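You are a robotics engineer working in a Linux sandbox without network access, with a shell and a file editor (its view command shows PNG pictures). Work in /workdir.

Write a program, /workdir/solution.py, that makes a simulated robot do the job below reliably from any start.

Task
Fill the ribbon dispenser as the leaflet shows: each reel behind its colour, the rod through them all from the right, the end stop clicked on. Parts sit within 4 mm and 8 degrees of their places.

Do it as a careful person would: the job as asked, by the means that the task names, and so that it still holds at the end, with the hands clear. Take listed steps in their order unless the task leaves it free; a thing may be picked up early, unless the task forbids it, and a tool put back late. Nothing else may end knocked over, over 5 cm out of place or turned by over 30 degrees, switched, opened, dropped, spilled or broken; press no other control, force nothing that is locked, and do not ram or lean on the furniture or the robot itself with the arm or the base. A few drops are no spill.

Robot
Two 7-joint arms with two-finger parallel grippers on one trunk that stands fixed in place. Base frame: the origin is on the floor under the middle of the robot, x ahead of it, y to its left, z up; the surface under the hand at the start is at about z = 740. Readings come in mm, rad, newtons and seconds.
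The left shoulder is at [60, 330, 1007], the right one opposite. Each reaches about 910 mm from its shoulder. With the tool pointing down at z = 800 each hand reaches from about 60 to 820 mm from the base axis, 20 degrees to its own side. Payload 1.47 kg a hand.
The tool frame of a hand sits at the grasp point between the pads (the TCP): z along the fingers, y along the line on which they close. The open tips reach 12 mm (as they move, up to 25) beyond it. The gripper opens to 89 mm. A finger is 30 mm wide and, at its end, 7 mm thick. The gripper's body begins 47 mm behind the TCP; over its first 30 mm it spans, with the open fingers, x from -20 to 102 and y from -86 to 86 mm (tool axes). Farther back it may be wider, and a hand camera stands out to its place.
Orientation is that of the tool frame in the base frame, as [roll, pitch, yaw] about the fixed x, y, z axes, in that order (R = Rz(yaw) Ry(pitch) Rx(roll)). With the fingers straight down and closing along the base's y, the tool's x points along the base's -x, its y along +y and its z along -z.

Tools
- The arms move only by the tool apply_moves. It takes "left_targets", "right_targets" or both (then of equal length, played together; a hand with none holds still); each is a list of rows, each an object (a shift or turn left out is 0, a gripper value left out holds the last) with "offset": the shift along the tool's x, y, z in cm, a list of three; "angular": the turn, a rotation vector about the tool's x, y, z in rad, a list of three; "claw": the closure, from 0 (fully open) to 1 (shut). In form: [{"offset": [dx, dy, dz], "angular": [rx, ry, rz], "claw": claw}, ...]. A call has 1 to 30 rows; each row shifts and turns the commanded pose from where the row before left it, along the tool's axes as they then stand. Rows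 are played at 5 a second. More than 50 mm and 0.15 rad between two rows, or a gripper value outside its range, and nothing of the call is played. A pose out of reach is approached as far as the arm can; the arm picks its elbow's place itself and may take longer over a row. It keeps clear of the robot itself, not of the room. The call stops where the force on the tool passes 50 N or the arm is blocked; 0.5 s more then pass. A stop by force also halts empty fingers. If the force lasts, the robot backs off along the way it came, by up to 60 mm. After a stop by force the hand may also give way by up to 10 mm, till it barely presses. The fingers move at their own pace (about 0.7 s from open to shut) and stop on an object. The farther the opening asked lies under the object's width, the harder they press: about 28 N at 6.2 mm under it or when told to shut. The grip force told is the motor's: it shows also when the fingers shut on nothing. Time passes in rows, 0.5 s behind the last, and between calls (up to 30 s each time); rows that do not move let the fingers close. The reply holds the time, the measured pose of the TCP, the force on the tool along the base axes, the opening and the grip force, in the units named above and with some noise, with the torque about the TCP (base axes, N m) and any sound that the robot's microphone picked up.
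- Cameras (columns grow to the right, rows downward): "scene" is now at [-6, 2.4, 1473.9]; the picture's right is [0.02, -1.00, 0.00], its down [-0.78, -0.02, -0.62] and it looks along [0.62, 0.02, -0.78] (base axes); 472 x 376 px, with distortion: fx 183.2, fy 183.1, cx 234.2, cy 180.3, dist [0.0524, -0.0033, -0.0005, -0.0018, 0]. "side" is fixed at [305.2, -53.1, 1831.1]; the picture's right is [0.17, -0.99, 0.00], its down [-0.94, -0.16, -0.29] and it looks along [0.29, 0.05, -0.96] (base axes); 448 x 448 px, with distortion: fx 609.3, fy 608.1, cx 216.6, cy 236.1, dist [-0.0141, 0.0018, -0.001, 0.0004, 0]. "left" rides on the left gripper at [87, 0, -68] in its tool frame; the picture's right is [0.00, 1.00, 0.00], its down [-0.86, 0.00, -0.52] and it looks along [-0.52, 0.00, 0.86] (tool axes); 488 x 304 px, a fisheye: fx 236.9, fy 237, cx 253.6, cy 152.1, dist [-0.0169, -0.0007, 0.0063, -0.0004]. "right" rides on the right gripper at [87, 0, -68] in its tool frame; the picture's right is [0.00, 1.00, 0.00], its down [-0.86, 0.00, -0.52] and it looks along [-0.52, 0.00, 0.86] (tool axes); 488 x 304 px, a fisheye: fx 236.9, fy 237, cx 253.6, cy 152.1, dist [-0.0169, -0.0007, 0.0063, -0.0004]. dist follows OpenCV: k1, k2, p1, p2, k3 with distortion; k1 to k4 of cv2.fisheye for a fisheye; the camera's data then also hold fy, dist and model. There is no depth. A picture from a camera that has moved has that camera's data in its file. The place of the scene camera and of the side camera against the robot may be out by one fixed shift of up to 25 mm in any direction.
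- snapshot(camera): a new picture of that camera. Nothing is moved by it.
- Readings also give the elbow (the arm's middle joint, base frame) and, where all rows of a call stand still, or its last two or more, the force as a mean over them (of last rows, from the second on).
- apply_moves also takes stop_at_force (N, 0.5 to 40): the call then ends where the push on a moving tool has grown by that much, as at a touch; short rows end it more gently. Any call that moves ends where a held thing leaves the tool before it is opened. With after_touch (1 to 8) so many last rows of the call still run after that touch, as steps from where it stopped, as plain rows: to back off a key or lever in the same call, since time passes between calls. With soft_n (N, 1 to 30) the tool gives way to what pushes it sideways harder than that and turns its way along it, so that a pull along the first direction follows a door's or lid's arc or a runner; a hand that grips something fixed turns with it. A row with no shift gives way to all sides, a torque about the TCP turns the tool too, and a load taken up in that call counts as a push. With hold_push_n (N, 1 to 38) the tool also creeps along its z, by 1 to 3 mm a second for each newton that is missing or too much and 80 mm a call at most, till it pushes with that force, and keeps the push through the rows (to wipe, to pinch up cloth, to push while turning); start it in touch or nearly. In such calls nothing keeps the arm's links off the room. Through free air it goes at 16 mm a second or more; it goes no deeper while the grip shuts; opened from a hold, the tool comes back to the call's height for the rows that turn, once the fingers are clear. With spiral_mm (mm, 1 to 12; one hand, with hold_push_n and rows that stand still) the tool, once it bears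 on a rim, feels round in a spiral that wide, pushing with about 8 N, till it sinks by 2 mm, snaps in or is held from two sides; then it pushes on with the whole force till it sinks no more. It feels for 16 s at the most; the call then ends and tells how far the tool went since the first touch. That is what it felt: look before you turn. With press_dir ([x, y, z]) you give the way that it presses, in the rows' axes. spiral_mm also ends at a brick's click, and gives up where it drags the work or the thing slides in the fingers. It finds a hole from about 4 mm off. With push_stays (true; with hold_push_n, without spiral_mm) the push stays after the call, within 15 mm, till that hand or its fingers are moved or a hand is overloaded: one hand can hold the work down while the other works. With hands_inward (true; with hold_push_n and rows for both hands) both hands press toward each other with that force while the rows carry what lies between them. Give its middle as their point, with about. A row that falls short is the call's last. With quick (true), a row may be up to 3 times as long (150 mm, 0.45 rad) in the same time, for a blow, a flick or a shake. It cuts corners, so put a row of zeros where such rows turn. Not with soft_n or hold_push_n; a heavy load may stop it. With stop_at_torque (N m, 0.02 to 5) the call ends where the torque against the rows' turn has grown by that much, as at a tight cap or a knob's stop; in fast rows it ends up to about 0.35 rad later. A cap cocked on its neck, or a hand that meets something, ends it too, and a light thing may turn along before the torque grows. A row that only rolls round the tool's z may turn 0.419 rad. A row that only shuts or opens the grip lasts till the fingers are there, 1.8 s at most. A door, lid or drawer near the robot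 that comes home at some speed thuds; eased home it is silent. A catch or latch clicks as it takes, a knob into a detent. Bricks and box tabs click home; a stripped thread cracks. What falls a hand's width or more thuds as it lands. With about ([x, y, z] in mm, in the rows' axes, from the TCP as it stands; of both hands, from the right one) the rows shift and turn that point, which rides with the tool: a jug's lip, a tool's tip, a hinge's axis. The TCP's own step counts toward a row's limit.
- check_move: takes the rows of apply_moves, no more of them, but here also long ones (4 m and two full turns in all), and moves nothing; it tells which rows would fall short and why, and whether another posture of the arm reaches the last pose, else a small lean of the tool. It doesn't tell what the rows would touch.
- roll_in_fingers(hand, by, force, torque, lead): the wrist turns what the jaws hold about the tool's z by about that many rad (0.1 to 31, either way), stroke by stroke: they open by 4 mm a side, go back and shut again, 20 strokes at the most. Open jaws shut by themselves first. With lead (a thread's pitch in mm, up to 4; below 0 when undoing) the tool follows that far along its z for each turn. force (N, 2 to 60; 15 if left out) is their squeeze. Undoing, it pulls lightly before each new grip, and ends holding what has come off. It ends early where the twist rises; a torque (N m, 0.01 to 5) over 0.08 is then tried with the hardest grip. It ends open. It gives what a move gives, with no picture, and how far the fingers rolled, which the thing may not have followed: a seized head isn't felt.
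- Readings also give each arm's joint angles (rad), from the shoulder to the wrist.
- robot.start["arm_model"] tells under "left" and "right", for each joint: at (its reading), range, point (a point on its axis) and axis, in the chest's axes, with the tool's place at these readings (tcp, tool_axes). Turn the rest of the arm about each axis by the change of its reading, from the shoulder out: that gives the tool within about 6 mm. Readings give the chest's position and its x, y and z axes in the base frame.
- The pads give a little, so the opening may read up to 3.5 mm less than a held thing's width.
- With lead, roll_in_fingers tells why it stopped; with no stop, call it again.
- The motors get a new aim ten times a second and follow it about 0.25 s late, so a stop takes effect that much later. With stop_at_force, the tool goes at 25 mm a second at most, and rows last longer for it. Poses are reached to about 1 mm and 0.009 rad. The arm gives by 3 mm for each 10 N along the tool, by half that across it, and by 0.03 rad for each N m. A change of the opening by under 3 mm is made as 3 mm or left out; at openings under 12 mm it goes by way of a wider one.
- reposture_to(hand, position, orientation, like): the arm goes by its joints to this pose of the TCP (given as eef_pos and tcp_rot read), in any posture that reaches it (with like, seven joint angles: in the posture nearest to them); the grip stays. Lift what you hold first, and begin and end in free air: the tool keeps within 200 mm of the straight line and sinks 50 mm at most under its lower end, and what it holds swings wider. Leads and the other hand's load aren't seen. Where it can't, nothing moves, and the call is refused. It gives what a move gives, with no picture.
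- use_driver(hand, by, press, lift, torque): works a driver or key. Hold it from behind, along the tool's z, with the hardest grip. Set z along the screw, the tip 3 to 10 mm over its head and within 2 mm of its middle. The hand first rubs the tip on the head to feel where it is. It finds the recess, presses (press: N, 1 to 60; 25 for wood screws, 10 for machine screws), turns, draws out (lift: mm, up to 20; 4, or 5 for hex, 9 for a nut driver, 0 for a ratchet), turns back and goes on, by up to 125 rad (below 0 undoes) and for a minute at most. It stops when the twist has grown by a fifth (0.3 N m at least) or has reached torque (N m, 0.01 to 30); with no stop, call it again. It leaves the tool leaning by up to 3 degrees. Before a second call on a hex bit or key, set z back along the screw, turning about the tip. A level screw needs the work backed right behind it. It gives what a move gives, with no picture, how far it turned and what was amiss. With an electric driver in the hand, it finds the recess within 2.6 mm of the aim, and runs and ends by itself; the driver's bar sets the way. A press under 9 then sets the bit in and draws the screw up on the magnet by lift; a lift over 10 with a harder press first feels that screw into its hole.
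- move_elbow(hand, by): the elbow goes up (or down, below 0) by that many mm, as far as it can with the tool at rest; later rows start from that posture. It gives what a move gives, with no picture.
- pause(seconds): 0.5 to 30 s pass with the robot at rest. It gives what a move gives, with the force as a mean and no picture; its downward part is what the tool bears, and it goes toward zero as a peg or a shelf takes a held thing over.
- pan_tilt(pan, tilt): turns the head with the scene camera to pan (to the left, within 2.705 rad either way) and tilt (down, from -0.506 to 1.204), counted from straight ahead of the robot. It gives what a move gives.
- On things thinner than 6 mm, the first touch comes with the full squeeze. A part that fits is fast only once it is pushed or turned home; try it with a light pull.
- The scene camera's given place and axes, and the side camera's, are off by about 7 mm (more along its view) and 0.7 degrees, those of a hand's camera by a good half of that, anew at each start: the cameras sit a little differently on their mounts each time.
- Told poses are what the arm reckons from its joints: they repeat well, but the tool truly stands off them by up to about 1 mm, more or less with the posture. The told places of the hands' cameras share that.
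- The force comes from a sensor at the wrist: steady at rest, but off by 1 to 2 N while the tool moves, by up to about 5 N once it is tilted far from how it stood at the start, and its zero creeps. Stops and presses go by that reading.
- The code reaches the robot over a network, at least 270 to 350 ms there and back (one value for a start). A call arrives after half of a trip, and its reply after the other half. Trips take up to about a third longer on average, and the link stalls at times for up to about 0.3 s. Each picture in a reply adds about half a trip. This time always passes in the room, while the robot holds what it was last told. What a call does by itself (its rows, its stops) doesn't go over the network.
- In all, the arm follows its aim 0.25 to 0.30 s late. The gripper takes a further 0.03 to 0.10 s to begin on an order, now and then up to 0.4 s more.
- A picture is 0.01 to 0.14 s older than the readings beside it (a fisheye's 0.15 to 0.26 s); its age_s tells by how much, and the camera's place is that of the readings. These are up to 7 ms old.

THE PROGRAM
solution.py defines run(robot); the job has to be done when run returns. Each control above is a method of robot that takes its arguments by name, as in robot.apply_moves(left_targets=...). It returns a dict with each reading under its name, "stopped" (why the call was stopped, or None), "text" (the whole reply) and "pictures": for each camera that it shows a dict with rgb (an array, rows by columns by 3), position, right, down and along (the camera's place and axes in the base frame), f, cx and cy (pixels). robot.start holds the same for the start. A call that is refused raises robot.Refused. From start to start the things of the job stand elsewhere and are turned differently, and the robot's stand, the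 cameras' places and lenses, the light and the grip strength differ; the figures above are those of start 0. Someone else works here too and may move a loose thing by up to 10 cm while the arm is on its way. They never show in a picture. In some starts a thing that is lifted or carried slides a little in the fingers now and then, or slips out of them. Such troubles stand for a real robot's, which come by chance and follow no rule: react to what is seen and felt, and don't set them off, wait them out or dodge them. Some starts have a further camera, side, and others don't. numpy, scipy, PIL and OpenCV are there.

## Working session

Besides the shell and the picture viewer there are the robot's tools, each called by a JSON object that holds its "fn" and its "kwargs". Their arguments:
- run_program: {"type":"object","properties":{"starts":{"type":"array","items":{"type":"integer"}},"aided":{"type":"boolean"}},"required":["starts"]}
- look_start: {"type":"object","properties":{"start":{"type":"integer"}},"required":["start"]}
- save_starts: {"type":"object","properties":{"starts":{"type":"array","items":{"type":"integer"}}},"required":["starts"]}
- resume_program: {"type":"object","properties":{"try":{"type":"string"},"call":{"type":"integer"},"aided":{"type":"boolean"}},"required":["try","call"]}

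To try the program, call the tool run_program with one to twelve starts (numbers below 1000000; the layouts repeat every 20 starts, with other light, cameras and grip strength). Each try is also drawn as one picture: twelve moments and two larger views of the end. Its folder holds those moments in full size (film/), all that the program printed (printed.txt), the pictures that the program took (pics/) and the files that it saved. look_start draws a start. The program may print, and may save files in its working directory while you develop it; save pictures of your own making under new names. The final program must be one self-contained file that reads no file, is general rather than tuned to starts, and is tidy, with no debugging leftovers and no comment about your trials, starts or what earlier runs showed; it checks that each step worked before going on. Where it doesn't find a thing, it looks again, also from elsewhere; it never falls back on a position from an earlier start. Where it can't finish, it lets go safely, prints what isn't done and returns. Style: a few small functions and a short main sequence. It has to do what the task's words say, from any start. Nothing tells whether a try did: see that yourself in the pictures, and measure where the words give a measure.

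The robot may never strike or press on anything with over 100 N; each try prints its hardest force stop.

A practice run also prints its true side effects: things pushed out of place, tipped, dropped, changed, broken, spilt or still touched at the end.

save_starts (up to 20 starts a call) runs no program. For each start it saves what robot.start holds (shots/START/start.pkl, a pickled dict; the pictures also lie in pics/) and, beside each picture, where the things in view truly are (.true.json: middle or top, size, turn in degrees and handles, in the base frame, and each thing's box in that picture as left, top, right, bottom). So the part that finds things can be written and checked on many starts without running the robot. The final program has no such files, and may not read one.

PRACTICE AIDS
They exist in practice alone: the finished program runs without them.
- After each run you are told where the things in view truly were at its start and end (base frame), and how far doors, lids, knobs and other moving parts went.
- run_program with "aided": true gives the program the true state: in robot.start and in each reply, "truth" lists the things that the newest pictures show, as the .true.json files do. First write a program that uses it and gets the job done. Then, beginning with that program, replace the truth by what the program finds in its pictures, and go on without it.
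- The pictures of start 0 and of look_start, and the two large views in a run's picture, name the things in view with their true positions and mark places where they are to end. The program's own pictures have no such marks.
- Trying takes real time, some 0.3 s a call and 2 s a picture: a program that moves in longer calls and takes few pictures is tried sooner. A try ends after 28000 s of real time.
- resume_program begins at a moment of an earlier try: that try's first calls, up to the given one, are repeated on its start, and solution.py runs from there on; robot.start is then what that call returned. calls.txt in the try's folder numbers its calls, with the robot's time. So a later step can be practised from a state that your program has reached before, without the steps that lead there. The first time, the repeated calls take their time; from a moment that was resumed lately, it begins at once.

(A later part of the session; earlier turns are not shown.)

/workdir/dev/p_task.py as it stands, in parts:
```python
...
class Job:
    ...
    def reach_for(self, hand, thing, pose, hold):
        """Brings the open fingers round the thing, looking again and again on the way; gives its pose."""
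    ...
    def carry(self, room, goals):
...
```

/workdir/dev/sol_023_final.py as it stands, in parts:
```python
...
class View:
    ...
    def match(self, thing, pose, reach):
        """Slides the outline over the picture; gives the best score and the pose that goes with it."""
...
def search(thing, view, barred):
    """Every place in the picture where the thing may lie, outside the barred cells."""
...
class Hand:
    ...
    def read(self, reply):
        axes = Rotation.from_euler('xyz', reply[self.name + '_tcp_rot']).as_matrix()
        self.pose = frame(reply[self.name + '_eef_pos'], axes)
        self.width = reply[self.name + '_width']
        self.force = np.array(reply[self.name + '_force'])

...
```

{"fn": "run_program", "kwargs": {"starts": [121,124,125,126,127,128,129,130,131,132,133,141], "aided": true}}

```text
start 121: the program ran to its end; ended at 534 s after 275 calls; force stops 0; side effects: none; picture: runs/026_start121/film.png
truly, at the start (base frame, mm): ribbon dispenser middle [629.0, -1.0, 780.0], turned -33.0 degrees; pink satin reel middle [672.0, 296.0, 775.0], turned 54.0 degrees; yellow satin reel middle [640.0, 251.0, 775.0], turned 54.0 degrees; red satin reel middle [609.0, 207.0, 775.0], turned 55.0 degrees; purple satin reel middle [597.0, -179.0, 775.0], turned 126.0 degrees; green satin reel middle [629.0, -223.0, 775.0], turned 126.0 degrees; blue satin reel middle [661.0, -268.0, 775.0], turned 126.0 degrees; dispenser rod middle [477.0, -291.0, 768.0], turned -10.0 degrees; end stop middle [425.0, 84.0, 759.0], turned 179.0 degrees; cap rest middle [426.0, 84.0, 746.0], turned -90.0 degrees; rod rest middle [477.0, -285.0, 755.0], turned -100.0 degrees; reel holder middle [640.0, 251.0, 746.0], turned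 -126.0 degrees; reel holder middle [629.0, -223.0, 746.0], turned -54.0 degrees
truly, at the end (base frame, mm): ribbon dispenser middle [583.0, 1.0, 780.0], turned -90.0 degrees; pink satin reel middle [590.0, 39.0, 798.0], turned 0.0 degrees; yellow satin reel middle [590.0, 13.0, 798.0], turned 0.0 degrees; red satin reel middle [590.0, 65.0, 798.0], turned 0.0 degrees; purple satin reel middle [590.0, -66.0, 798.0], turned 180.0 degrees; green satin reel middle [590.0, -12.0, 798.0], turned 180.0 degrees; blue satin reel middle [590.0, -38.0, 798.0], turned 0.0 degrees; dispenser rod middle [590.0, -5.0, 799.0], turned 0.0 degrees; end stop middle [590.0, 100.0, 799.0], turned 180.0 degrees; rod rest middle [478.0, -285.0, 755.0], turned -100.0 degrees; reel holder middle [642.0, 250.0, 746.0], turned -126.0 degrees; reel holder middle [631.0, -222.0, 746.0], turned -55.0 degrees; cap rest middle [427.0, 84.0, 746.0], turned -90.0 degrees; paper bag pack middle [645.0, 610.0, 755.0], turned -88.0 degrees; tissue paper pack middle [645.0, -610.0, 752.0], turned -93.0 degrees; notions box middle [380.0, 672.0, 800.0], turned 0.0 degrees
The dispenser is filled.

start 124: the program ran to its end; ended at 526 s after 270 calls; force stops 0; side effects: none; picture: runs/026_start124/film.png
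truly, at the start (base frame, mm): ribbon dispenser middle [579.0, 29.0, 780.0], turned 92.0 degrees; pink satin reel middle [719.0, 332.0, 775.0], turned 93.0 degrees; yellow satin reel middle [723.0, 277.0, 775.0], turned 93.0 degrees; red satin reel middle [726.0, 222.0, 775.0], turned 93.0 degrees; purple satin reel middle [661.0, -261.0, 775.0], turned 69.0 degrees; green satin reel middle [641.0, -312.0, 775.0], turned 69.0 degrees; blue satin reel middle [622.0, -363.0, 775.0], turned 69.0 degrees; dispenser rod middle [449.0, -142.0, 768.0], turned -18.0 degrees; end stop middle [518.0, 218.0, 759.0], turned -179.0 degrees; notions box middle [380.0, 672.0, 800.0], turned 0.0 degrees; rod rest middle [450.0, -137.0, 755.0], turned -108.0 degrees; reel holder middle [641.0, -312.0, 746.0], turned -111.0 degrees; paper bag pack middle [645.0, 610.0, 755.0], turned -88.0 degrees
truly, at the end (base frame, mm): ribbon dispenser middle [593.0, 17.0, 780.0], turned -90.0 degrees; pink satin reel middle [600.0, 57.0, 798.0], turned -180.0 degrees; yellow satin reel middle [600.0, 30.0, 798.0], turned -180.0 degrees; red satin reel middle [600.0, 83.0, 798.0], turned -180.0 degrees; purple satin reel middle [600.0, -47.0, 798.0], turned 0.0 degrees; green satin reel middle [600.0, 5.0, 798.0], turned -180.0 degrees; blue satin reel middle [600.0, -22.0, 798.0], turned -180.0 degrees; dispenser rod middle [600.0, 11.0, 799.0], turned 0.0 degrees; end stop middle [600.0, 116.0, 799.0], turned -180.0 degrees; cap rest middle [519.0, 218.0, 746.0], turned -89.0 degrees; reel holder middle [643.0, -313.0, 746.0], turned -111.0 degrees; rod rest middle [450.0, -137.0, 755.0], turned -107.0 degrees; reel holder middle [725.0, 277.0, 746.0], turned -87.0 degrees; paper bag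 pack middle [645.0, 610.0, 755.0], turned -88.0 degrees; tissue paper pack middle [645.0, -610.0, 752.0], turned -93.0 degrees; notions box middle [380.0, 672.0, 800.0], turned 0.0 degrees
The dispenser is filled.

start 125: the program ran to its end; ended at 507 s after 270 calls; force stops 0; side effects: none; picture: runs/026_start125/film.png
truly, at the start (base frame, mm): ribbon dispenser middle [605.0, 75.0, 780.0], turned -38.0 degrees; pink satin reel middle [641.0, 348.0, 775.0], turned 82.0 degrees; yellow satin reel middle [633.0, 294.0, 775.0], turned 82.0 degrees; red satin reel middle [626.0, 240.0, 775.0], turned 82.0 degrees; purple satin reel middle [607.0, -80.0, 775.0], turned 82.0 degrees; green satin reel middle [600.0, -135.0, 775.0], turned 82.0 degrees; blue satin reel middle [593.0, -189.0, 775.0], turned 83.0 degrees; dispenser rod middle [392.0, -156.0, 768.0], turned 26.0 degrees; end stop middle [427.0, 265.0, 759.0], turned 149.0 degrees; rod rest middle [389.0, -151.0, 755.0], turned -64.0 degrees; cap rest middle [427.0, 264.0, 746.0], turned -120.0 degrees; reel holder middle [600.0, -135.0, 746.0], turned -98.0 degrees; reel holder middle [633.0, 294.0, 746.0], turned -98.0 degrees
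truly, at the end (base frame, mm): ribbon dispenser middle [485.0, 32.0, 780.0], turned -90.0 degrees; pink satin reel middle [492.0, 72.0, 798.0], turned 0.0 degrees; yellow satin reel middle [492.0, 46.0, 798.0], turned 0.0 degrees; red satin reel middle [492.0, 98.0, 798.0], turned 0.0 degrees; purple satin reel middle [492.0, -32.0, 798.0], turned 13.0 degrees; green satin reel middle [492.0, 20.0, 798.0], turned 0.0 degrees; blue satin reel middle [492.0, -6.0, 798.0], turned -180.0 degrees; dispenser rod middle [492.0, 26.0, 799.0], turned 0.0 degrees; end stop middle [491.0, 131.0, 799.0], turned -180.0 degrees; cap rest middle [425.0, 266.0, 746.0], turned -120.0 degrees; reel holder middle [632.0, 294.0, 746.0], turned -98.0 degrees; rod rest middle [390.0, -151.0, 755.0], turned -64.0 degrees; reel holder middle [600.0, -135.0, 746.0], turned -98.0 degrees; tissue paper pack middle [595.0, -560.0, 752.0], turned -93.0 degrees; notions box middle [330.0, -622.0, 800.0], turned 180.0 degrees; paper bag pack middle [595.0, 660.0, 755.0], turned -88.0 degrees
The dispenser is filled.

start 126: the program ran to its end; ended at 524 s after 274 calls; force stops 0; side effects: none; picture: runs/026_start126/film.png
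truly, at the start (base frame, mm): ribbon dispenser middle [484.0, -43.0, 780.0], turned 66.0 degrees; pink satin reel middle [566.0, 235.0, 775.0], turned 87.0 degrees; yellow satin reel middle [563.0, 181.0, 775.0], turned 87.0 degrees; red satin reel middle [561.0, 126.0, 775.0], turned 87.0 degrees; purple satin reel middle [531.0, -316.0, 775.0], turned 90.0 degrees; green satin reel middle [531.0, -371.0, 775.0], turned 90.0 degrees; blue satin reel middle [530.0, -426.0, 775.0], turned 90.0 degrees; dispenser rod middle [425.0, -339.0, 768.0], turned 6.0 degrees; end stop middle [461.0, 156.0, 759.0], turned -146.0 degrees; rod rest middle [423.0, -333.0, 755.0], turned -84.0 degrees; cap rest middle [462.0, 156.0, 746.0], turned -55.0 degrees; reel holder middle [531.0, -371.0, 746.0], turned -90.0 degrees; reel holder middle [563.0, 181.0, 746.0], turned -93.0 degrees; leaflet middle [800.0, -105.0, 873.0], turned -99.0 degrees
truly, at the end (base frame, mm): ribbon dispenser middle [484.0, -28.0, 780.0], turned -90.0 degrees; pink satin reel middle [492.0, 11.0, 798.0], turned 0.0 degrees; yellow satin reel middle [492.0, -15.0, 798.0], turned 0.0 degrees; red satin reel middle [492.0, 37.0, 798.0], turned 180.0 degrees; purple satin reel middle [491.0, -93.0, 798.0], turned 0.0 degrees; green satin reel middle [492.0, -41.0, 798.0], turned 180.0 degrees; blue satin reel middle [491.0, -66.0, 798.0], turned 180.0 degrees; dispenser rod middle [492.0, -34.0, 799.0], turned -1.0 degrees; end stop middle [493.0, 71.0, 799.0], turned 179.0 degrees; reel holder middle [530.0, -371.0, 746.0], turned -90.0 degrees; rod rest middle [423.0, -333.0, 755.0], turned -84.0 degrees; reel holder middle [563.0, 180.0, 746.0], turned -93.0 degrees; cap rest middle [461.0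, 156.0, 746.0], turned -55.0 degrees; paper bag pack middle [595.0, 560.0, 755.0], turned -88.0 degrees; notions box middle [330.0, 622.0, 800.0], turned 0.0 degrees; tissue paper pack middle [595.0, -660.0, 752.0], turned -93.0 degrees
The dispenser is filled.

start 127: the program ran to its end; ended at 510 s after 271 calls; force stops 0; side effects: none; picture: runs/026_start127/film.png
truly, at the start (base frame, mm): ribbon dispenser middle [633.0, -4.0, 780.0], turned -103.0 degrees; pink satin reel middle [696.0, 341.0, 775.0], turned 108.0 degrees; yellow satin reel middle [713.0, 289.0, 775.0], turned 109.0 degrees; red satin reel middle [731.0, 237.0, 775.0], turned 109.0 degrees; purple satin reel middle [708.0, -182.0, 775.0], turned 102.0 degrees; green satin reel middle [719.0, -236.0, 775.0], turned 102.0 degrees; blue satin reel middle [731.0, -290.0, 775.0], turned 102.0 degrees; dispenser rod middle [589.0, -310.0, 768.0], turned 7.0 degrees; end stop middle [513.0, 138.0, 759.0], turned 161.0 degrees; notions box middle [430.0, -672.0, 800.0], turned 180.0 degrees; cap rest middle [514.0, 138.0, 746.0], turned -108.0 degrees; reel holder middle [713.0, 289.0, 746.0], turned -71.0 degrees
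truly, at the end (base frame, mm): ribbon dispenser middle [520.0, -14.0, 780.0], turned -89.0 degrees; pink satin reel middle [527.0, 25.0, 798.0], turned -179.0 degrees; yellow satin reel middle [527.0, -1.0, 798.0], turned -179.0 degrees; red satin reel middle [527.0, 52.0, 798.0], turned -179.0 degrees; purple satin reel middle [528.0, -78.0, 798.0], turned -179.0 degrees; green satin reel middle [528.0, -26.0, 798.0], turned -179.0 degrees; blue satin reel middle [528.0, -51.0, 798.0], turned 1.0 degrees; dispenser rod middle [528.0, -19.0, 799.0], turned 1.0 degrees; end stop middle [527.0, 86.0, 799.0], turned -180.0 degrees; rod rest middle [588.0, -304.0, 755.0], turned -83.0 degrees; cap rest middle [513.0, 139.0, 746.0], turned -108.0 degrees; reel holder middle [714.0, 289.0, 746.0], turned -71.0 degrees; reel holder middle [720.0, -236.0, 746.0], turned -77.0 degrees; notions box middle [430.0, -672.0, 800.0], turned 180.0 degrees; notions box middle [430.0, 672.0, 800.0], turned 0.0 degrees; paper bag pack middle [695.0, 610.0, 755.0], turned -88.0 degrees
The dispenser is filled.

start 128: the program ran to its end; ended at 546 s after 283 calls; force stops 0; side effects: none; picture: runs/026_start128/film.png
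truly, at the start (base frame, mm): ribbon dispenser middle [522.0, 72.0, 780.0], turned -112.0 degrees; pink satin reel middle [549.0, 335.0, 775.0], turned 102.0 degrees; yellow satin reel middle [561.0, 281.0, 775.0], turned 102.0 degrees; red satin reel middle [572.0, 228.0, 775.0], turned 102.0 degrees; purple satin reel middle [674.0, -203.0, 775.0], turned 54.0 degrees; green satin reel middle [642.0, -247.0, 775.0], turned 54.0 degrees; blue satin reel middle [610.0, -292.0, 775.0], turned 54.0 degrees; dispenser rod middle [473.0, -162.0, 768.0], turned 20.0 degrees; end stop middle [357.0, 133.0, 759.0], turned -178.0 degrees; cap rest middle [357.0, 133.0, 746.0], turned -87.0 degrees; reel holder middle [561.0, 281.0, 746.0], turned -78.0 degrees; rod rest middle [470.0, -157.0, 755.0], turned -70.0 degrees; leaflet middle [738.0, 185.0, 873.0], turned -88.0 degrees; reel holder middle [642.0, -247.0, 746.0], turned -126.0 degrees
truly, at the end (base frame, mm): ribbon dispenser middle [532.0, 53.0, 780.0], turned -90.0 degrees; pink satin reel middle [540.0, 94.0, 798.0], turned 180.0 degrees; yellow satin reel middle [540.0, 68.0, 798.0], turned 180.0 degrees; red satin reel middle [540.0, 120.0, 798.0], turned 180.0 degrees; purple satin reel middle [540.0, -11.0, 798.0], turned 180.0 degrees; green satin reel middle [540.0, 40.0, 798.0], turned 180.0 degrees; blue satin reel middle [540.0, 15.0, 798.0], turned 180.0 degrees; dispenser rod middle [539.0, 48.0, 799.0], turned 0.0 degrees; end stop middle [539.0, 153.0, 799.0], turned -180.0 degrees; reel holder middle [559.0, 281.0, 746.0], turned -78.0 degrees; reel holder middle [642.0, -247.0, 746.0], turned -126.0 degrees; rod rest middle [470.0, -157.0, 755.0], turned -70.0 degrees; leaflet middle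 [738.0, 185.0, 873.0], turned -88.0 degrees; tissue paper pack middle [595.0, -560.0, 752.0], turned -93.0 degrees; cap rest middle [356.0, 133.0, 746.0], turned -87.0 degrees; notions box middle [330.0, -622.0, 800.0], turned 180.0 degrees
The dispenser is filled.

start 129: the program ran to its end; ended at 507 s after 267 calls; force stops 0; side effects: none; picture: runs/026_start129/film.png
truly, at the start (base frame, mm): ribbon dispenser middle [525.0, 52.0, 780.0], turned -179.0 degrees; pink satin reel middle [607.0, 302.0, 775.0], turned 116.0 degrees; yellow satin reel middle [631.0, 252.0, 775.0], turned 116.0 degrees; red satin reel middle [655.0, 203.0, 775.0], turned 116.0 degrees; purple satin reel middle [698.0, -236.0, 775.0], turned 123.0 degrees; green satin reel middle [728.0, -282.0, 775.0], turned 123.0 degrees; blue satin reel middle [758.0, -328.0, 775.0], turned 123.0 degrees; dispenser rod middle [522.0, -225.0, 768.0], turned 27.0 degrees; end stop middle [407.0, 183.0, 759.0], turned 161.0 degrees; cap rest middle [407.0, 183.0, 746.0], turned -108.0 degrees; notions box middle [380.0, -672.0, 800.0], turned 180.0 degrees; reel holder middle [631.0, 252.0, 746.0], turned -64.0 degrees; tissue paper pack middle [645.0, -610.0, 752.0], turned -93.0 degrees
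truly, at the end (base frame, mm): ribbon dispenser middle [509.0, 32.0, 780.0], turned -90.0 degrees; pink satin reel middle [516.0, 72.0, 798.0], turned 180.0 degrees; yellow satin reel middle [516.0, 45.0, 798.0], turned 180.0 degrees; red satin reel middle [516.0, 97.0, 798.0], turned 0.0 degrees; purple satin reel middle [516.0, -33.0, 798.0], turned 180.0 degrees; green satin reel middle [516.0, 19.0, 798.0], turned 180.0 degrees; blue satin reel middle [516.0, -6.0, 798.0], turned 180.0 degrees; dispenser rod middle [516.0, 26.0, 799.0], turned 0.0 degrees; end stop middle [516.0, 131.0, 799.0], turned 180.0 degrees; rod rest middle [519.0, -220.0, 755.0], turned -63.0 degrees; reel holder middle [632.0, 253.0, 746.0], turned -64.0 degrees; cap rest middle [407.0, 183.0, 746.0], turned -108.0 degrees; reel holder middle [728.0, -282.0, 746.0], turned -57.0 degrees; paper bag pack middle [645.0, 610.0, 755.0], turned -88.0 degrees; tissue paper pack middle [645.0, -610.0, 752.0], turned -93.0 degrees; notions box middle [380.0, 672.0, 800.0], turned 0.0 degrees
The dispenser is filled.

start 130: the program ran to its end; ended at 527 s after 276 calls; force stops 0; side effects: none; picture: runs/026_start130/film.png
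truly, at the start (base frame, mm): ribbon dispenser middle [660.0, -18.0, 780.0], turned -144.0 degrees; pink satin reel middle [689.0, 296.0, 775.0], turned 112.0 degrees; yellow satin reel middle [710.0, 245.0, 775.0], turned 112.0 degrees; red satin reel middle [731.0, 194.0, 775.0], turned 113.0 degrees; purple satin reel middle [581.0, -194.0, 775.0], turned 91.0 degrees; green satin reel middle [582.0, -249.0, 775.0], turned 91.0 degrees; blue satin reel middle [582.0, -304.0, 775.0], turned 91.0 degrees; dispenser rod middle [466.0, -264.0, 768.0], turned -11.0 degrees; end stop middle [465.0, 177.0, 759.0], turned -163.0 degrees; notions box middle [380.0, 672.0, 800.0], turned 0.0 degrees; rod rest middle [467.0, -258.0, 755.0], turned -101.0 degrees; reel holder middle [582.0, -249.0, 746.0], turned -89.0 degrees; paper bag pack middle [645.0, 610.0, 755.0], turned -88.0 degrees
truly, at the end (base frame, mm): ribbon dispenser middle [521.0, 6.0, 780.0], turned -90.0 degrees; pink satin reel middle [528.0, 45.0, 798.0], turned 180.0 degrees; yellow satin reel middle [528.0, 17.0, 798.0], turned 180.0 degrees; red satin reel middle [528.0, 69.0, 798.0], turned 180.0 degrees; purple satin reel middle [528.0, -59.0, 798.0], turned 0.0 degrees; green satin reel middle [528.0, -7.0, 798.0], turned 0.0 degrees; blue satin reel middle [528.0, -33.0, 798.0], turned 0.0 degrees; dispenser rod middle [528.0, 0.0, 799.0], turned 0.0 degrees; end stop middle [528.0, 105.0, 799.0], turned 180.0 degrees; rod rest middle [467.0, -258.0, 755.0], turned -101.0 degrees; reel holder middle [584.0, -249.0, 746.0], turned -90.0 degrees; cap rest middle [465.0, 177.0, 746.0], turned -72.0 degrees; reel holder middle [712.0, 245.0, 746.0], turned -67.0 degrees; paper bag pack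 middle [645.0, 610.0, 755.0], turned -88.0 degrees; tissue paper pack middle [645.0, -610.0, 752.0], turned -93.0 degrees; notions box middle [380.0, 672.0, 800.0], turned 0.0 degrees
The dispenser is filled.

start 131: the program ran to its end; ended at 694 s after 374 calls; force stops 0; side effects: none; picture: runs/026_start131/film.png
truly, at the start (base frame, mm): ribbon dispenser middle [542.0, 79.0, 780.0], turned -1.0 degrees; pink satin reel middle [671.0, 363.0, 775.0], turned 61.0 degrees; yellow satin reel middle [645.0, 315.0, 775.0], turned 61.0 degrees; red satin reel middle [618.0, 267.0, 775.0], turned 61.0 degrees; purple satin reel middle [534.0, -30.0, 775.0], turned 75.0 degrees; green satin reel middle [520.0, -83.0, 775.0], turned 75.0 degrees; blue satin reel middle [506.0, -136.0, 775.0], turned 75.0 degrees; dispenser rod middle [389.0, -134.0, 768.0], turned -8.0 degrees; end stop middle [382.0, 229.0, 759.0], turned 160.0 degrees; rod rest middle [389.0, -128.0, 755.0], turned -98.0 degrees; cap rest middle [382.0, 229.0, 746.0], turned -109.0 degrees; reel holder middle [520.0, -83.0, 746.0], turned -105.0 degrees; reel holder middle [645.0, 315.0, 746.0], turned -119.0 degrees
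truly, at the end (base frame, mm): ribbon dispenser middle [532.0, 115.0, 780.0], turned -90.0 degrees; pink satin reel middle [540.0, 155.0, 798.0], turned 0.0 degrees; yellow satin reel middle [540.0, 129.0, 798.0], turned 0.0 degrees; red satin reel middle [540.0, 181.0, 798.0], turned 0.0 degrees; purple satin reel middle [540.0, 50.0, 798.0], turned -180.0 degrees; green satin reel middle [540.0, 103.0, 798.0], turned -180.0 degrees; blue satin reel middle [540.0, 75.0, 798.0], turned -180.0 degrees; dispenser rod middle [540.0, 109.0, 799.0], turned 1.0 degrees; end stop middle [539.0, 214.0, 799.0], turned -180.0 degrees; reel holder middle [644.0, 315.0, 746.0], turned -118.0 degrees; cap rest middle [380.0, 230.0, 746.0], turned -109.0 degrees; tissue paper pack middle [595.0, -510.0, 752.0], turned -93.0 degrees; rod rest middle [388.0, -128.0, 755.0], turned -98.0 degrees; notions box middle [330.0, -572.0, 800.0], turned -180.0 degrees; reel holder middle [519.0, -83.0, 746.0], turned -105.0 degrees; leaflet middle [867.0, 171.0, 873.0], turned -100.0 degrees
Trouble: the dispenser has been moved.
Trouble: the dispenser has been moved.
Trouble: the dispenser has been moved.
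Trouble: the dispenser has been moved.
The dispenser is filled.

start 132: the program ran to its end; ended at 521 s after 275 calls; force stops 0; side effects: none; picture: runs/026_start132/film.png
truly, at the start (base frame, mm): ribbon dispenser middle [569.0, 55.0, 780.0], turned 9.0 degrees; pink satin reel middle [685.0, 390.0, 775.0], turned 79.0 degrees; yellow satin reel middle [674.0, 336.0, 775.0], turned 79.0 degrees; red satin reel middle [664.0, 282.0, 775.0], turned 79.0 degrees; purple satin reel middle [723.0, -100.0, 775.0], turned 61.0 degrees; green satin reel middle [697.0, -148.0, 775.0], turned 61.0 degrees; blue satin reel middle [671.0, -197.0, 775.0], turned 62.0 degrees; dispenser rod middle [467.0, -225.0, 768.0], turned -29.0 degrees; end stop middle [566.0, 287.0, 759.0], turned 153.0 degrees; notions box middle [380.0, -622.0, 800.0], turned 180.0 degrees; cap rest middle [567.0, 286.0, 746.0], turned -116.0 degrees; tissue paper pack middle [645.0, -560.0, 752.0], turned -93.0 degrees; reel holder middle [674.0, 336.0, 746.0], turned -101.0 degrees
truly, at the end (base frame, mm): ribbon dispenser middle [509.0, 22.0, 780.0], turned -90.0 degrees; pink satin reel middle [516.0, 62.0, 798.0], turned 0.0 degrees; yellow satin reel middle [516.0, 35.0, 798.0], turned -180.0 degrees; red satin reel middle [516.0, 89.0, 798.0], turned 0.0 degrees; purple satin reel middle [517.0, -42.0, 798.0], turned -180.0 degrees; green satin reel middle [517.0, 10.0, 798.0], turned -180.0 degrees; blue satin reel middle [517.0, -16.0, 798.0], turned -180.0 degrees; dispenser rod middle [516.0, 17.0, 799.0], turned 0.0 degrees; end stop middle [516.0, 122.0, 799.0], turned -180.0 degrees; cap rest middle [567.0, 286.0, 746.0], turned -116.0 degrees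; rod rest middle [469.0, -219.0, 755.0], turned -119.0 degrees; reel holder middle [674.0, 336.0, 746.0], turned -101.0 degrees; tissue paper pack middle [645.0, -560.0, 752.0], turned -93.0 degrees; notions box middle [380.0, -622.0, 800.0], turned 180.0 degrees; reel holder middle [697.0, -148.0, 746.0], turned -118.0 degrees; paper bag pack middle [645.0, 660.0, 755.0], turned -88.0 degrees
The dispenser is filled.

start 133: the program ran to its end; ended at 525 s after 274 calls; force stops 0; side effects: none; picture: runs/026_start133/film.png
truly, at the start (base frame, mm): ribbon dispenser middle [609.0, 43.0, 780.0], turned -33.0 degrees; pink satin reel middle [644.0, 340.0, 775.0], turned 73.0 degrees; yellow satin reel middle [628.0, 287.0, 775.0], turned 73.0 degrees; red satin reel middle [612.0, 235.0, 775.0], turned 74.0 degrees; purple satin reel middle [645.0, -239.0, 775.0], turned 87.0 degrees; green satin reel middle [642.0, -294.0, 775.0], turned 87.0 degrees; blue satin reel middle [640.0, -349.0, 775.0], turned 87.0 degrees; dispenser rod middle [534.0, -223.0, 768.0], turned 3.0 degrees; end stop middle [435.0, 79.0, 759.0], turned -141.0 degrees; rod rest middle [533.0, -217.0, 755.0], turned -87.0 degrees; cap rest middle [435.0, 79.0, 746.0], turned -51.0 degrees; reel holder middle [628.0, 287.0, 746.0], turned -107.0 degrees; reel holder middle [642.0, -294.0, 746.0], turned -93.0 degrees
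truly, at the end (base frame, mm): ribbon dispenser middle [570.0, 16.0, 780.0], turned -90.0 degrees; pink satin reel middle [577.0, 55.0, 798.0], turned 0.0 degrees; yellow satin reel middle [577.0, 28.0, 798.0], turned 0.0 degrees; red satin reel middle [577.0, 82.0, 798.0], turned 0.0 degrees; purple satin reel middle [578.0, -48.0, 798.0], turned 0.0 degrees; green satin reel middle [578.0, 3.0, 798.0], turned -180.0 degrees; blue satin reel middle [578.0, -23.0, 798.0], turned 0.0 degrees; dispenser rod middle [578.0, 10.0, 799.0], turned 1.0 degrees; end stop middle [576.0, 115.0, 799.0], turned -179.0 degrees; rod rest middle [533.0, -217.0, 755.0], turned -87.0 degrees; reel holder middle [631.0, 286.0, 746.0], turned -106.0 degrees; reel holder middle [644.0, -294.0, 746.0], turned -93.0 degrees; cap rest middle [435.0, 79.0, 746.0], turned -51.0 degrees; paper bag pack middle [645.0, 610.0, 755.0], turned -88.0 degrees; tissue paper pack middle [645.0, -610.0, 752.0], turned -93.0 degrees; notions box middle [380.0, -672.0, 800.0], turned 180.0 degrees
The dispenser is filled.

start 141: the program ran to its end; ended at 553 s after 293 calls; force stops 0; side effects: none; picture: runs/026_start141/film.png
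truly, at the start (base frame, mm): ribbon dispenser middle [629.0, -1.0, 780.0], turned -33.0 degrees; pink satin reel middle [672.0, 296.0, 775.0], turned 54.0 degrees; yellow satin reel middle [640.0, 251.0, 775.0], turned 54.0 degrees; red satin reel middle [609.0, 207.0, 775.0], turned 55.0 degrees; purple satin reel middle [597.0, -179.0, 775.0], turned 126.0 degrees; green satin reel middle [629.0, -223.0, 775.0], turned 126.0 degrees; blue satin reel middle [661.0, -268.0, 775.0], turned 126.0 degrees; dispenser rod middle [477.0, -291.0, 768.0], turned -10.0 degrees; end stop middle [425.0, 84.0, 759.0], turned 179.0 degrees; cap rest middle [426.0, 84.0, 746.0], turned -90.0 degrees; notions box middle [380.0, -672.0, 800.0], turned 180.0 degrees; reel holder middle [640.0, 251.0, 746.0], turned -126.0 degrees
truly, at the end (base frame, mm): ribbon dispenser middle [581.0, 2.0, 780.0], turned -90.0 degrees; pink satin reel middle [589.0, 40.0, 798.0], turned -180.0 degrees; yellow satin reel middle [589.0, 15.0, 798.0], turned -180.0 degrees; red satin reel middle [589.0, 67.0, 798.0], turned -180.0 degrees; purple satin reel middle [589.0, -63.0, 798.0], turned -180.0 degrees; green satin reel middle [589.0, -11.0, 798.0], turned -180.0 degrees; blue satin reel middle [589.0, -37.0, 798.0], turned -180.0 degrees; dispenser rod middle [588.0, -4.0, 799.0], turned 1.0 degrees; end stop middle [587.0, 101.0, 799.0], turned -180.0 degrees; rod rest middle [477.0, -285.0, 755.0], turned -100.0 degrees; reel holder middle [638.0, 253.0, 746.0], turned -126.0 degrees; reel holder middle [628.0, -224.0, 746.0], turned -54.0 degrees; cap rest middle [424.0, 85.0, 746.0], turned -91.0 degrees; paper bag pack middle [645.0, 610.0, 755.0], turned -88.0 degrees; tissue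 paper pack middle [645.0, -610.0, 752.0], turned -93.0 degrees; notions box middle [380.0, 672.0, 800.0], turned 0.0 degrees
The dispenser is filled.
```

```bash
cd /workdir; python3 dev/t40.py 026 2>/dev/null; sed -n '1,/>> calibrate/p' runs/026_start131/trace.txt | grep -v " snap \|apply l\[[0-9]*\] p=.* $\|apply r" | grep "dispenser\|>> \(carry\|reach\|park\)\|FAILED" | cut -c1-150 | head -90
```

```text
026_start121 est=-97.6 true=-99.1 went=24.3 n=[44, 14] ['row 11']
026_start124 est=-98.5 true=-100.7 went=23.6 n=[50, 52] ['row 10']
026_start125 est=-99.3 true=-99.6 went=22.5 n=[48, 48] ['row 11']
026_start126 est=-98.5 true=-99.8 went=23.2 n=[48, 11] ['row 11']
026_start127 est=-98.4 true=-99.3 went=22.8 n=[43, 11] ['row 10']
026_start128 est=-98.5 true=-101.0 went=22.7 n=[55, 6] ['row 11']
026_start129 est=-98.2 true=-100.5 went=23.8 n=[50, 50] ['row 11']
026_start130 est=-98.3 true=-98.6 went=23.9 n=[50, 14] ['row 10']
026_start131 est=-97.8 true=-98.6 went=24.1 n=[49, 13] ['row 11']
026_start132 est=-98.5 true=-101.6 went=23.4 n=[54, 54] ['row 11']
026_start133 est=-99.7 true=-99.9 went=22.6 n=[51, 18] ['row 10']
026_start141 est=-97.0 true=-99.4 went=24.0 n=[51, 51] ['row 11']
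   ~ ribbon dispenser [542.0, 79.0, 780.0] -1.0
   ~ dispenser rod [389.0, -134.0, 768.0] -8.0
>> park
>> find dispenser
    best_fix dispenser (549.1 81.6 730.5 | 0.00 0.00 -1.32)
    best_fix dispenser (549.1 81.6 730.5 | 0.00 0.00 -1.32)
>> parking_places
>> carry
>> reach_for left dispenser
    fit dispenser (534.4 79.0 737.4 | 0.00 0.00 -0.49) 0.93/89
    fit dispenser (534.2 78.4 738.3 | 0.00 0.00 -0.46) 0.88/84
    fit dispenser (534.3 78.2 738.4 | 0.00 0.00 -0.48) 0.69/66
!! FAILED in carry the dispenser has been moved
>> park
>> find dispenser
    best_fix dispenser (549.2 81.9 730.1 | 0.00 0.00 -1.45)
    best_fix dispenser (549.2 81.9 730.1 | 0.00 0.00 -1.45)
>> parking_places
>> carry
>> reach_for left dispenser
    fit dispenser (534.1 79.2 737.6 | 0.00 0.00 -0.49) 0.92/88
    fit dispenser (534.3 79.4 737.8 | 0.00 0.00 -0.44) 0.93/89
    fit dispenser (534.1 78.3 738.3 | 0.00 0.00 -0.46) 0.88/84
    fit dispenser (534.1 77.8 738.3 | 0.00 0.00 -0.54) 0.69/66
!! FAILED in carry the dispenser has been moved
>> park
>> find dispenser
    best_fix dispenser (549.1 81.4 730.9 | 0.00 0.00 -1.30)
    best_fix dispenser (549.1 81.4 730.9 | 0.00 0.00 -1.30)
>> parking_places
>> carry
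>> reach_for left dispenser
    fit dispenser (534.2 79.3 737.5 | 0.00 0.00 -0.46) 0.93/89
    fit dispenser (534.3 78.9 737.3 | 0.00 0.00 -0.43) 0.95/91
    fit dispenser (534.2 78.4 738.3 | 0.00 0.00 -0.46) 0.90/86
    fit dispenser (534.4 78.1 738.2 | 0.00 0.00 -0.57) 0.68/65
!! FAILED in carry the dispenser has been moved
>> park
>> find dispenser
    best_fix dispenser (549.0 81.7 730.4 | 0.00 0.00 -1.32)
    best_fix dispenser (549.0 81.7 730.4 | 0.00 0.00 -1.32)
>> parking_places
>> carry
>> reach_for left dispenser
    fit dispenser (534.4 79.1 737.4 | 0.00 0.00 -0.44) 0.93/89
    fit dispenser (534.3 78.6 738.1 | 0.00 0.00 -0.41) 0.90/86
    fit dispenser (534.1 78.1 738.2 | 0.00 0.00 -0.51) 0.67/64
!! FAILED in carry the dispenser has been moved
>> park
>> find dispenser
    best_fix dispenser (548.9 81.5 730.5 | 0.00 0.00 -1.31)
    best_fix dispenser (548.9 81.5 730.5 | 0.00 0.00 -1.31)
>> parking_places
>> carry
>> reach_for left dispenser
    fit dispenser (534.2 79.3 737.8 | 0.00 0.00 -0.40) 0.93/89
    fit dispenser (534.2 78.2 738.4 | 0.00 0.00 -0.43) 0.90/86
    fit dispenser (534.4 78.1 738.4 | 0.00 0.00 -0.56) 0.69/66
   ~ ribbon dispenser [533.0, 115.0, 802.0] -90.0
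   ~ ribbon dispenser [532.0, 114.0, 780.0] -90.0
    fit dispenser (531.1 122.5 737.8 | 0.00 0.00 -89.56) 0.96/92
```

```bash
cd /workdir; cat > dev/t44.py <<'F'
import re,glob,sys,numpy as np
from collections import defaultdict
S=defaultdict(list)
P=r'\(([-\d.]+) ([-\d.]+) ([-\d.]+) \| (\S+) (\S+) (\S+)\)'
for d in sorted(sum((glob.glob('runs/%s_*'%r) for r in sys.argv[1:]),[])):
    txt=open(d+'/trace.txt').read(); n=d[5:]
    m=re.search(r'best_fix dispenser '+P+r'[^>]*>> parking_places\n>> carry.*?>> reach_for.*?fit dispenser '+P,txt,re.S)
    if m:
        g=np.array(m.groups(),float); S['survey vs close (15)'].append((-np.hypot(*(g[:2]-g[6:8])),n)); S['survey yaw (5)'].append((-abs((g[5]-g[11]+180)%360-180),n))
    for m in re.finditer(r'fit_mount '+P+r' (\S+) '+P,txt):
        S['mount err (2.5)'].append((-float(m.group(7)),n)); S['mount shift'].append((-np.linalg.norm(np.array(m.groups()[7:10],float)),n))
    tag=None; best={}
    def flush():
        for k,v in best.items(): S[(tag,k)].append((v,n))
        best.clear()
    for l in txt.split('\n'):
        m=re.match(r'#\d+ snap \w+ -> pic \d+ (\w+)',l)
        if m: flush(); tag=m.group(1)
        m=re.match(r'    fit (?:\w+ )?(reel|stop|rod|dispenser) \(.*\) ([\d.]+)/(\d+)',l)
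        if m and not (tag=='inspect' and m.group(1)!='dispenser') and not (tag=='line_up' and m.group(1)=='dispenser'): best[m.group(1)]=max(best.get(m.group(1),0),float(m.group(2)))
    S['calls'].append((-txt.count('\n#'),n)); S['sight_rod'].append((-txt.count('>> sight_rod'),n)); S['survey'].append((-txt.count('>> survey'),n))
    for m in re.finditer(r'>> back_up (\w+)\n(?:   ~.*\n|#.*\n)*?#.*stop_at_force.: 2.5}(.*)',txt):
        r=re.findall(r'row (\d+)',m.group(2)); S['back_up row lo'].append((int(r[0]) if r else 99,n)); S['back_up row hi'].append((-(int(r[0]) if r else 99),n))
for k,v in S.items():
    v.sort(); print(k,len(v),'median %.2f'%abs(v[len(v)//2][0]),[(round(abs(float(a)),2),b.replace('start','')) for a,b in v[:5]])
F
python3 dev/t44.py 016 017 022 026; grep -n ">> " runs/026_start141/trace.txt | awk '{print $2,$3,$4}' | uniq -c | tr '\n' ';' | sed 's/  */ /g' | cut -c1-2500
```

```text
survey vs close (15) 47 median 5.05 [(14.93, '026_131'), (13.03, '026_127'), (11.42, '017_78'), (10.91, '017_80'), (10.2, '017_77')]
survey yaw (5) 47 median 0.15 [(0.98, '016_71'), (0.83, '026_131'), (0.76, '022_95'), (0.73, '017_78'), (0.65, '022_91')]
('reach_for', 'dispenser') 217 median 0.92 [(0.0, '017_73'), (0.0, '017_76'), (0.46, '016_71'), (0.51, '017_73'), (0.51, '017_73')]
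('inspect', 'dispenser') 684 median 0.96 [(0.13, '016_71'), (0.23, '016_71'), (0.71, '016_68'), (0.76, '016_71'), (0.78, '016_62')]
('reach_for', 'reel') 875 median 0.88 [(0.64, '017_78'), (0.65, '016_69'), (0.65, '022_86'), (0.67, '017_81'), (0.67, '017_82')]
('line_up', 'reel') 590 median 0.79 [(0.71, '016_66'), (0.71, '017_75'), (0.71, '026_124'), (0.71, '026_131'), (0.71, '026_131')]
('reach_for', 'rod') 144 median 0.72 [(0.49, '017_72'), (0.55, '022_92'), (0.55, '022_92'), (0.56, '026_132'), (0.58, '026_132')]
('sight_rod', 'dispenser') 49 median 1.00 [(0.95, '026_131'), (0.97, '017_83'), (0.98, '017_82'), (0.98, '026_141'), (1.0, '016_53')]
('sight_rod', 'rod') 49 median 0.75 [(0.65, '022_86'), (0.67, '026_121'), (0.68, '017_82'), (0.69, '022_90'), (0.7, '017_77')]
('reach_for', 'stop') 144 median 0.98 [(0.57, '017_81'), (0.57, '022_94'), (0.61, '022_94'), (0.64, '022_92'), (0.66, '016_53')]
('line_up', 'stop') 110 median 0.91 [(0.75, '017_83'), (0.77, '017_82'), (0.79, '016_53'), (0.8, '016_66'), (0.8, '017_82')]
calls 48 median 276.00 [(374.0, '026_131'), (333.0, '017_73'), (318.0, '017_75'), (314.0, '017_74'), (308.0, '016_71')]
sight_rod 48 median 1.00 [(2.0, '022_85'), (1.0, '016_53'), (1.0, '016_58'), (1.0, '016_60'), (1.0, '016_61')]
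survey 48 median 1.00 [(5.0, '026_131'), (4.0, '017_73'), (4.0, '017_75'), (4.0, '022_95'), (3.0, '022_94')]
back_up row lo 146 median 18.00 [(16.0, '016_67'), (16.0, '017_75'), (16.0, '022_91'), (16.0, '026_130'), (16.0, '026_132')]
back_up row hi 146 median 18.00 [(20.0, '017_72'), (20.0, '026_124'), (19.0, '016_53'), (19.0, '016_60'), (19.0, '016_60')]
mount err (2.5) 73 median 0.43 [(inf, '017_74'), (1.2, '026_128'), (0.81, '022_89'), (0.77, '026_126'), (0.69, '026_127')]
mount shift 73 median 4.75 [(17.12, '017_83'), (10.79, '017_81'), (10.22, '026_133'), (9.15, '026_131'), (9.04, '022_89')]
 1 park ; 1 find dispenser ; 1 survey ; 1 parking_places ; 1 carry ; 1 plan_carry right ; 1 reach_for right dispenser; 1 calibrate left ; 1 inspect left ; 1 park ; 1 calibrate right ; 1 inspect right ; 1 park ; 1 fill left ; 1 inspect left ; 1 load left red; 1 find red reel; 1 reach_for left red; 1 pick_up left red; 1 line_up left red; 1 inspect left ; 1 load left pink; 1 find pink reel; 1 survey ; 1 reach_for left pink; 1 pick_up left pink; 1 line_up left pink; 1 inspect left ; 1 load left yellow; 1 find yellow reel; 1 reach_for left yellow; 1 pick_up left yellow; 1 line_up left yellow; 1 inspect left ; 1 park ; 1 fill right ; 1 inspect right ; 1 load right purple; 1 find purple reel; 1 reach_for right purple; 1 pick_up right purple; 1 line_up right purple; 1 inspect right ; 1 load right blue; 1 find blue reel; 1 reach_for right blue; 1 pick_up right blue; 1 line_up right blue; 1 inspect right ; 1 load right green; 1 find green reel; 1 reach_for right green; 1 pick_up right green; 1 line_up right green; 1 inspect right ; 1 park ; 1 fill left ; 1 inspect left ; 1 park ; 1 thread ; 1 find rod ; 1 reach_for right rod; 1 pick_up right rod; 1 sight_rod ; 1 steer_rod ; 1 back_up left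 ; 2 push_rod ; 1 pass_cheek ; 1 push_rod ; 1 park ; 1 cap ; 1 inspect left ; 1 slide_stop_on ; 1 find end stop; 1 reach_for left end; 1 pick_up left end; 1 inspect left ; 1 back_up right ; 1 inspect left ; 1 line_up left end; 1 back_up left ; 1 squeeze ; 1 inspect left ;
```

```bash
cd /workdir; for d in runs/01[67]_* runs/022_* runs/026_*; do n=$(grep -c ">> survey" $d/trace.txt); if [ $n -gt 1 ]; then echo "$d: $(grep ">> survey\|best_fix.*None\|FAILED" $d/trace.txt | sed 's/>> survey/S/; s/best_fix //; s/!! FAILED in //' | tr -s ' ' | tr '\n' ';')"; fi; done; grep -n "def \|class " dev/lib.py | head -30
```

```text
runs/016_start68: S;calibrate the left camera does not see the strip steadily;S;
runs/016_start71: S; dispenser None;calibrate the left camera does not see the strip steadily;S;
runs/017_start73: S; dispenser None;carry the dispenser has been moved;S; dispenser None; dispenser None;S; pink reel None;S;
runs/017_start74: S; dispenser None;calibrate the left camera does not see the strip steadily;S;
runs/017_start75: S; pink reel None;S; pink reel None;S; pink reel None;S;
runs/017_start76: S; dispenser None;reach_for the dispenser is no longer where it was;S;
runs/022_start87: S;carry the dispenser did not arrive;S; dispenser None;
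runs/022_start94: S; pink reel None;S; pink reel None;S;
runs/022_start95: S; pink reel None;S; pink reel None;S; pink reel None;S;
runs/026_start131: S;carry the dispenser has been moved;S;carry the dispenser has been moved;S;carry the dispenser has been moved;S;carry the dispenser has been moved;S;
runs/026_start141: S; pink reel None;S;
4:class H:
5:    def __init__(s): s.mount=np.eye(4)
6:def load(run):
12:def truth(L,thing):
22:def draw(e,items,sc=3,box=None,reach=2):
31:def tile(ims,cols,name='/workdir/v/a.png'):
35:def P6(T): return '(%.1f %.1f %.1f | %.1f %.1f %.1f)'%(*T[:3,3],*Rotation.from_matrix(T[:3,:3]).as_euler('xyz',degrees=True))
37:def PP(s):
39:def mounts(run,hs):
```

```bash
cd /workdir; cat dev/lib.py; grep -n -B12 -A3 "pink reel None" runs/022_start95/trace.txt | cut -c1-140 | head -60
```

```text
import pickle,time,glob,sys
exec(open('/workdir/dev/p_geo.py').read()+open('/workdir/dev/p_see.py').read())
from PIL import Image, ImageDraw
class H:
    def __init__(s): s.mount=np.eye(4)
def load(run):
    L=pickle.load(open(f'/workdir/runs/{run}/log.pkl','rb')); hs={'left':H(),'right':H()}
    for e in L:
        if e['cam'] in hs: e['view']=View(e['pic'],hs[e['cam']])
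    return L,hs
TN={'dispenser':'ribbon disp','rod':'dispenser rod','end stop':'end stop'}
def truth(L,thing):
    n=TN.get(thing.name,thing.name.split()[0]+' satin')
    for e in L:
        for t in e['read'].get('truth',[]):
            if t['name'].startswith(n):
                P=shift(*t['centre'])@turn('z',t['yaw'])
                if thing is DISPENSER: return P@shift(z=-40)
                if thing is ROD: return P@turn('z',90)@shift(-95)
                if thing is STOP: return P@turn('z',90)
                return P
def draw(e,items,sc=3,box=None,reach=2):
    v=e['view']; im=Image.fromarray(e['pic']['rgb']).resize((488*sc,304*sc),Image.BICUBIC); d=ImageDraw.Draw(im); allp=[]
    for th,P in items:
        _,px,_,_=v.expect(th,P); allp.append(px)
        for u in (px+.5)*sc: d.rectangle([u[0]-1,u[1]-1,u[0],u[1]],fill=(255,0,0))
        for u in (v.edges(th,P,reach)[0][1]+.5)*sc: d.rectangle([u[0]-1,u[1]-1,u[0]+1,u[1]+1],fill=(0,255,255))
    if box:
        c=(np.vstack(allp).mean(0)*sc).astype(int); im=im.crop((c[0]-box[0]//2,c[1]-box[1]//2,c[0]+box[0]//2,c[1]+box[1]//2))
    return im
def tile(ims,cols,name='/workdir/v/a.png'):
    w=max(i.width for i in ims); h=max(i.height for i in ims); W=Image.new('RGB',(w*cols,h*((len(ims)+cols-1)//cols)))
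    for k,i in enumerate(ims): W.paste(i,((k%cols)*w,(k//cols)*h))
    W.save(name)
def P6(T): return '(%.1f %.1f %.1f | %.1f %.1f %.1f)'%(*T[:3,3],*Rotation.from_matrix(T[:3,:3]).as_euler('xyz',degrees=True))
import re
def PP(s):
    a=list(map(float,s.replace('|','').split())); return frame(a[:3],Rotation.from_euler('xyz',a[3:],degrees=True).as_matrix())
def mounts(run,hs):
    t=open(f'/workdir/runs/{run}/trace.txt').read()
    for h,m in re.findall(r'>> calibrate (\w+).*?calibrate \(.*?\) [\d.]+ \((.*?)\)',t,re.S): hs[h].mount=PP(m)
144-#79 t=166.2 apply l[14] p=[516.2, 83.4, 812.7] F=[0.5, -0.8, 0.7] w=56.0 g=28.3 {'stop_at_force': 4} stopped in row 14 (left hand): the 
145-#80 t=167.5 apply l[1] p=[516.1, 83.5, 812.6] F=[0.1, -0.6, 0.2] w=66.7 g=0.1  
146->> inspect left
147-#81 t=169.8 apply l[7] p=[507.8, 52.5, 930.1] F=[0.0, -0.5, 0.1] w=66.7 g=0.0  
148-#82 snap left -> pic 30 inspect left
149-    fit dispenser (508.5 22.9 739.9 | 0.00 0.00 -89.79) 0.95/91
150-    fit dispenser (508.5 23.0 740.0 | 0.00 0.00 -89.79) 0.95/91
151-    fit red reel (515.5 88.0 798.0 | 0.00 0.00 -90.69) 0.91/29
152-    fit pink reel (516.3 62.0 798.0 | 0.00 0.00 -89.79) 0.00/0
153-    fit yellow reel (516.4 36.0 798.0 | 0.00 0.00 -89.79) 0.00/0
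154->> load left pink reel
155->> find pink reel
156:    best_fix pink reel None
157->> survey
158-#83 t=173.4 apply l[10] p=[500.0, 340.0, 990.3] F=[0.3, -0.1, 0.1] w=66.7 g=0.1  
159-#84 t=174.7 apply l[1] p=[500.1, 339.8, 990.3] F=[0.5, -0.1, 0.1] w=88.7 g=0.1  
--
163-#88 snap left -> pic 32 survey 
164-#89 t=181.8 apply l[7] p=[500.3, 19.5, 990.2] F=[0.2, -0.1, 0.2] w=88.7 g=0.0  
165-#90 snap left -> pic 33 survey 
166-#91 t=185.5 apply l[11] p=[499.9, 339.0, 989.7] F=[0.4, -0.3, 0.3] w=88.7 g=0.0  
167-#92 t=186.9 apply r[3] p=[499.9, -340.3, 990.2] F=[-0.2, -0.1, 0.6] w=88.7 g=0.1  
168-#93 snap right -> pic 34 survey 
169-#94 t=189.8 apply r[7] p=[500.7, -180.3, 990.6] F=[-0.3, 0.0, 0.3] w=88.7 g=0.0  
170-#95 snap right -> pic 35 survey 
171-#96 t=192.6 apply r[7] p=[500.9, -20.0, 989.9] F=[-0.2, -0.3, 0.4] w=88.7 g=0.1  
172-#97 snap right -> pic 36 survey 
173-#98 t=196.3 apply r[11] p=[499.5, -339.8, 990.9] F=[-0.3, 0.1, 0.6] w=88.7 g=0.2  
174-    best_fix dispenser (508.5 23.2 739.8 | 0.00 0.00 -89.44)
175:    best_fix pink reel None
176->> survey
177-#99 t=199.4 apply l[4] p=[429.9, 338.8, 990.2] F=[0.4, 0.0, 0.3] w=88.7 g=0.1  
178-#100 snap left -> pic 37 survey 
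--
180-#102 snap left -> pic 38 survey 
181-#103 t=205.2 apply l[7] p=[429.9, 19.2, 990.5] F=[0.2, -0.1, 0.2] w=88.7 g=0.0  
182-#104 snap left -> pic 39 survey 
183-#105 t=208.8 apply l[11] p=[500.6, 339.2, 990.4] F=[0.2, -0.3, 0.3] w=88.7 g=0.2  
184-#106 t=210.5 apply r[4] p=[429.7, -339.5, 989.8] F=[-0.4, 0.1, 0.0] w=88.7 g=0.1  
185-#107 snap right -> pic 40 survey 
186-#108 t=213.4 apply r[7] p=[430.0, -179.8, 989.7] F=[-0.4, -0.3, 0.1] w=88.7 g=0.1  
187-#109 snap right -> pic 41 survey 
188-#110 t=216.3 apply r[7] p=[430.6, -19.9, 990.0] F=[-0.6, -0.2, 0.1] w=88.7 g=0.0  
189-#111 snap right -> pic 42 survey 
190-#112 t=219.9 apply r[11] p=[499.5, -340.1, 990.6] F=[-0.4, -0.4, 0.4] w=88.7 g=0.1  
191-    best_fix dispenser (507.8 22.6 740.1 | 0.00 0.00 -89.84)
192:    best_fix pink reel None
193->> survey
194-#113 t=223.1 apply l[4] p=[560.5, 338.8, 989.7] F=[0.3, -0.2, 0.1] w=88.7 g=0.1  
195-#114 snap left -> pic 43 survey 
```

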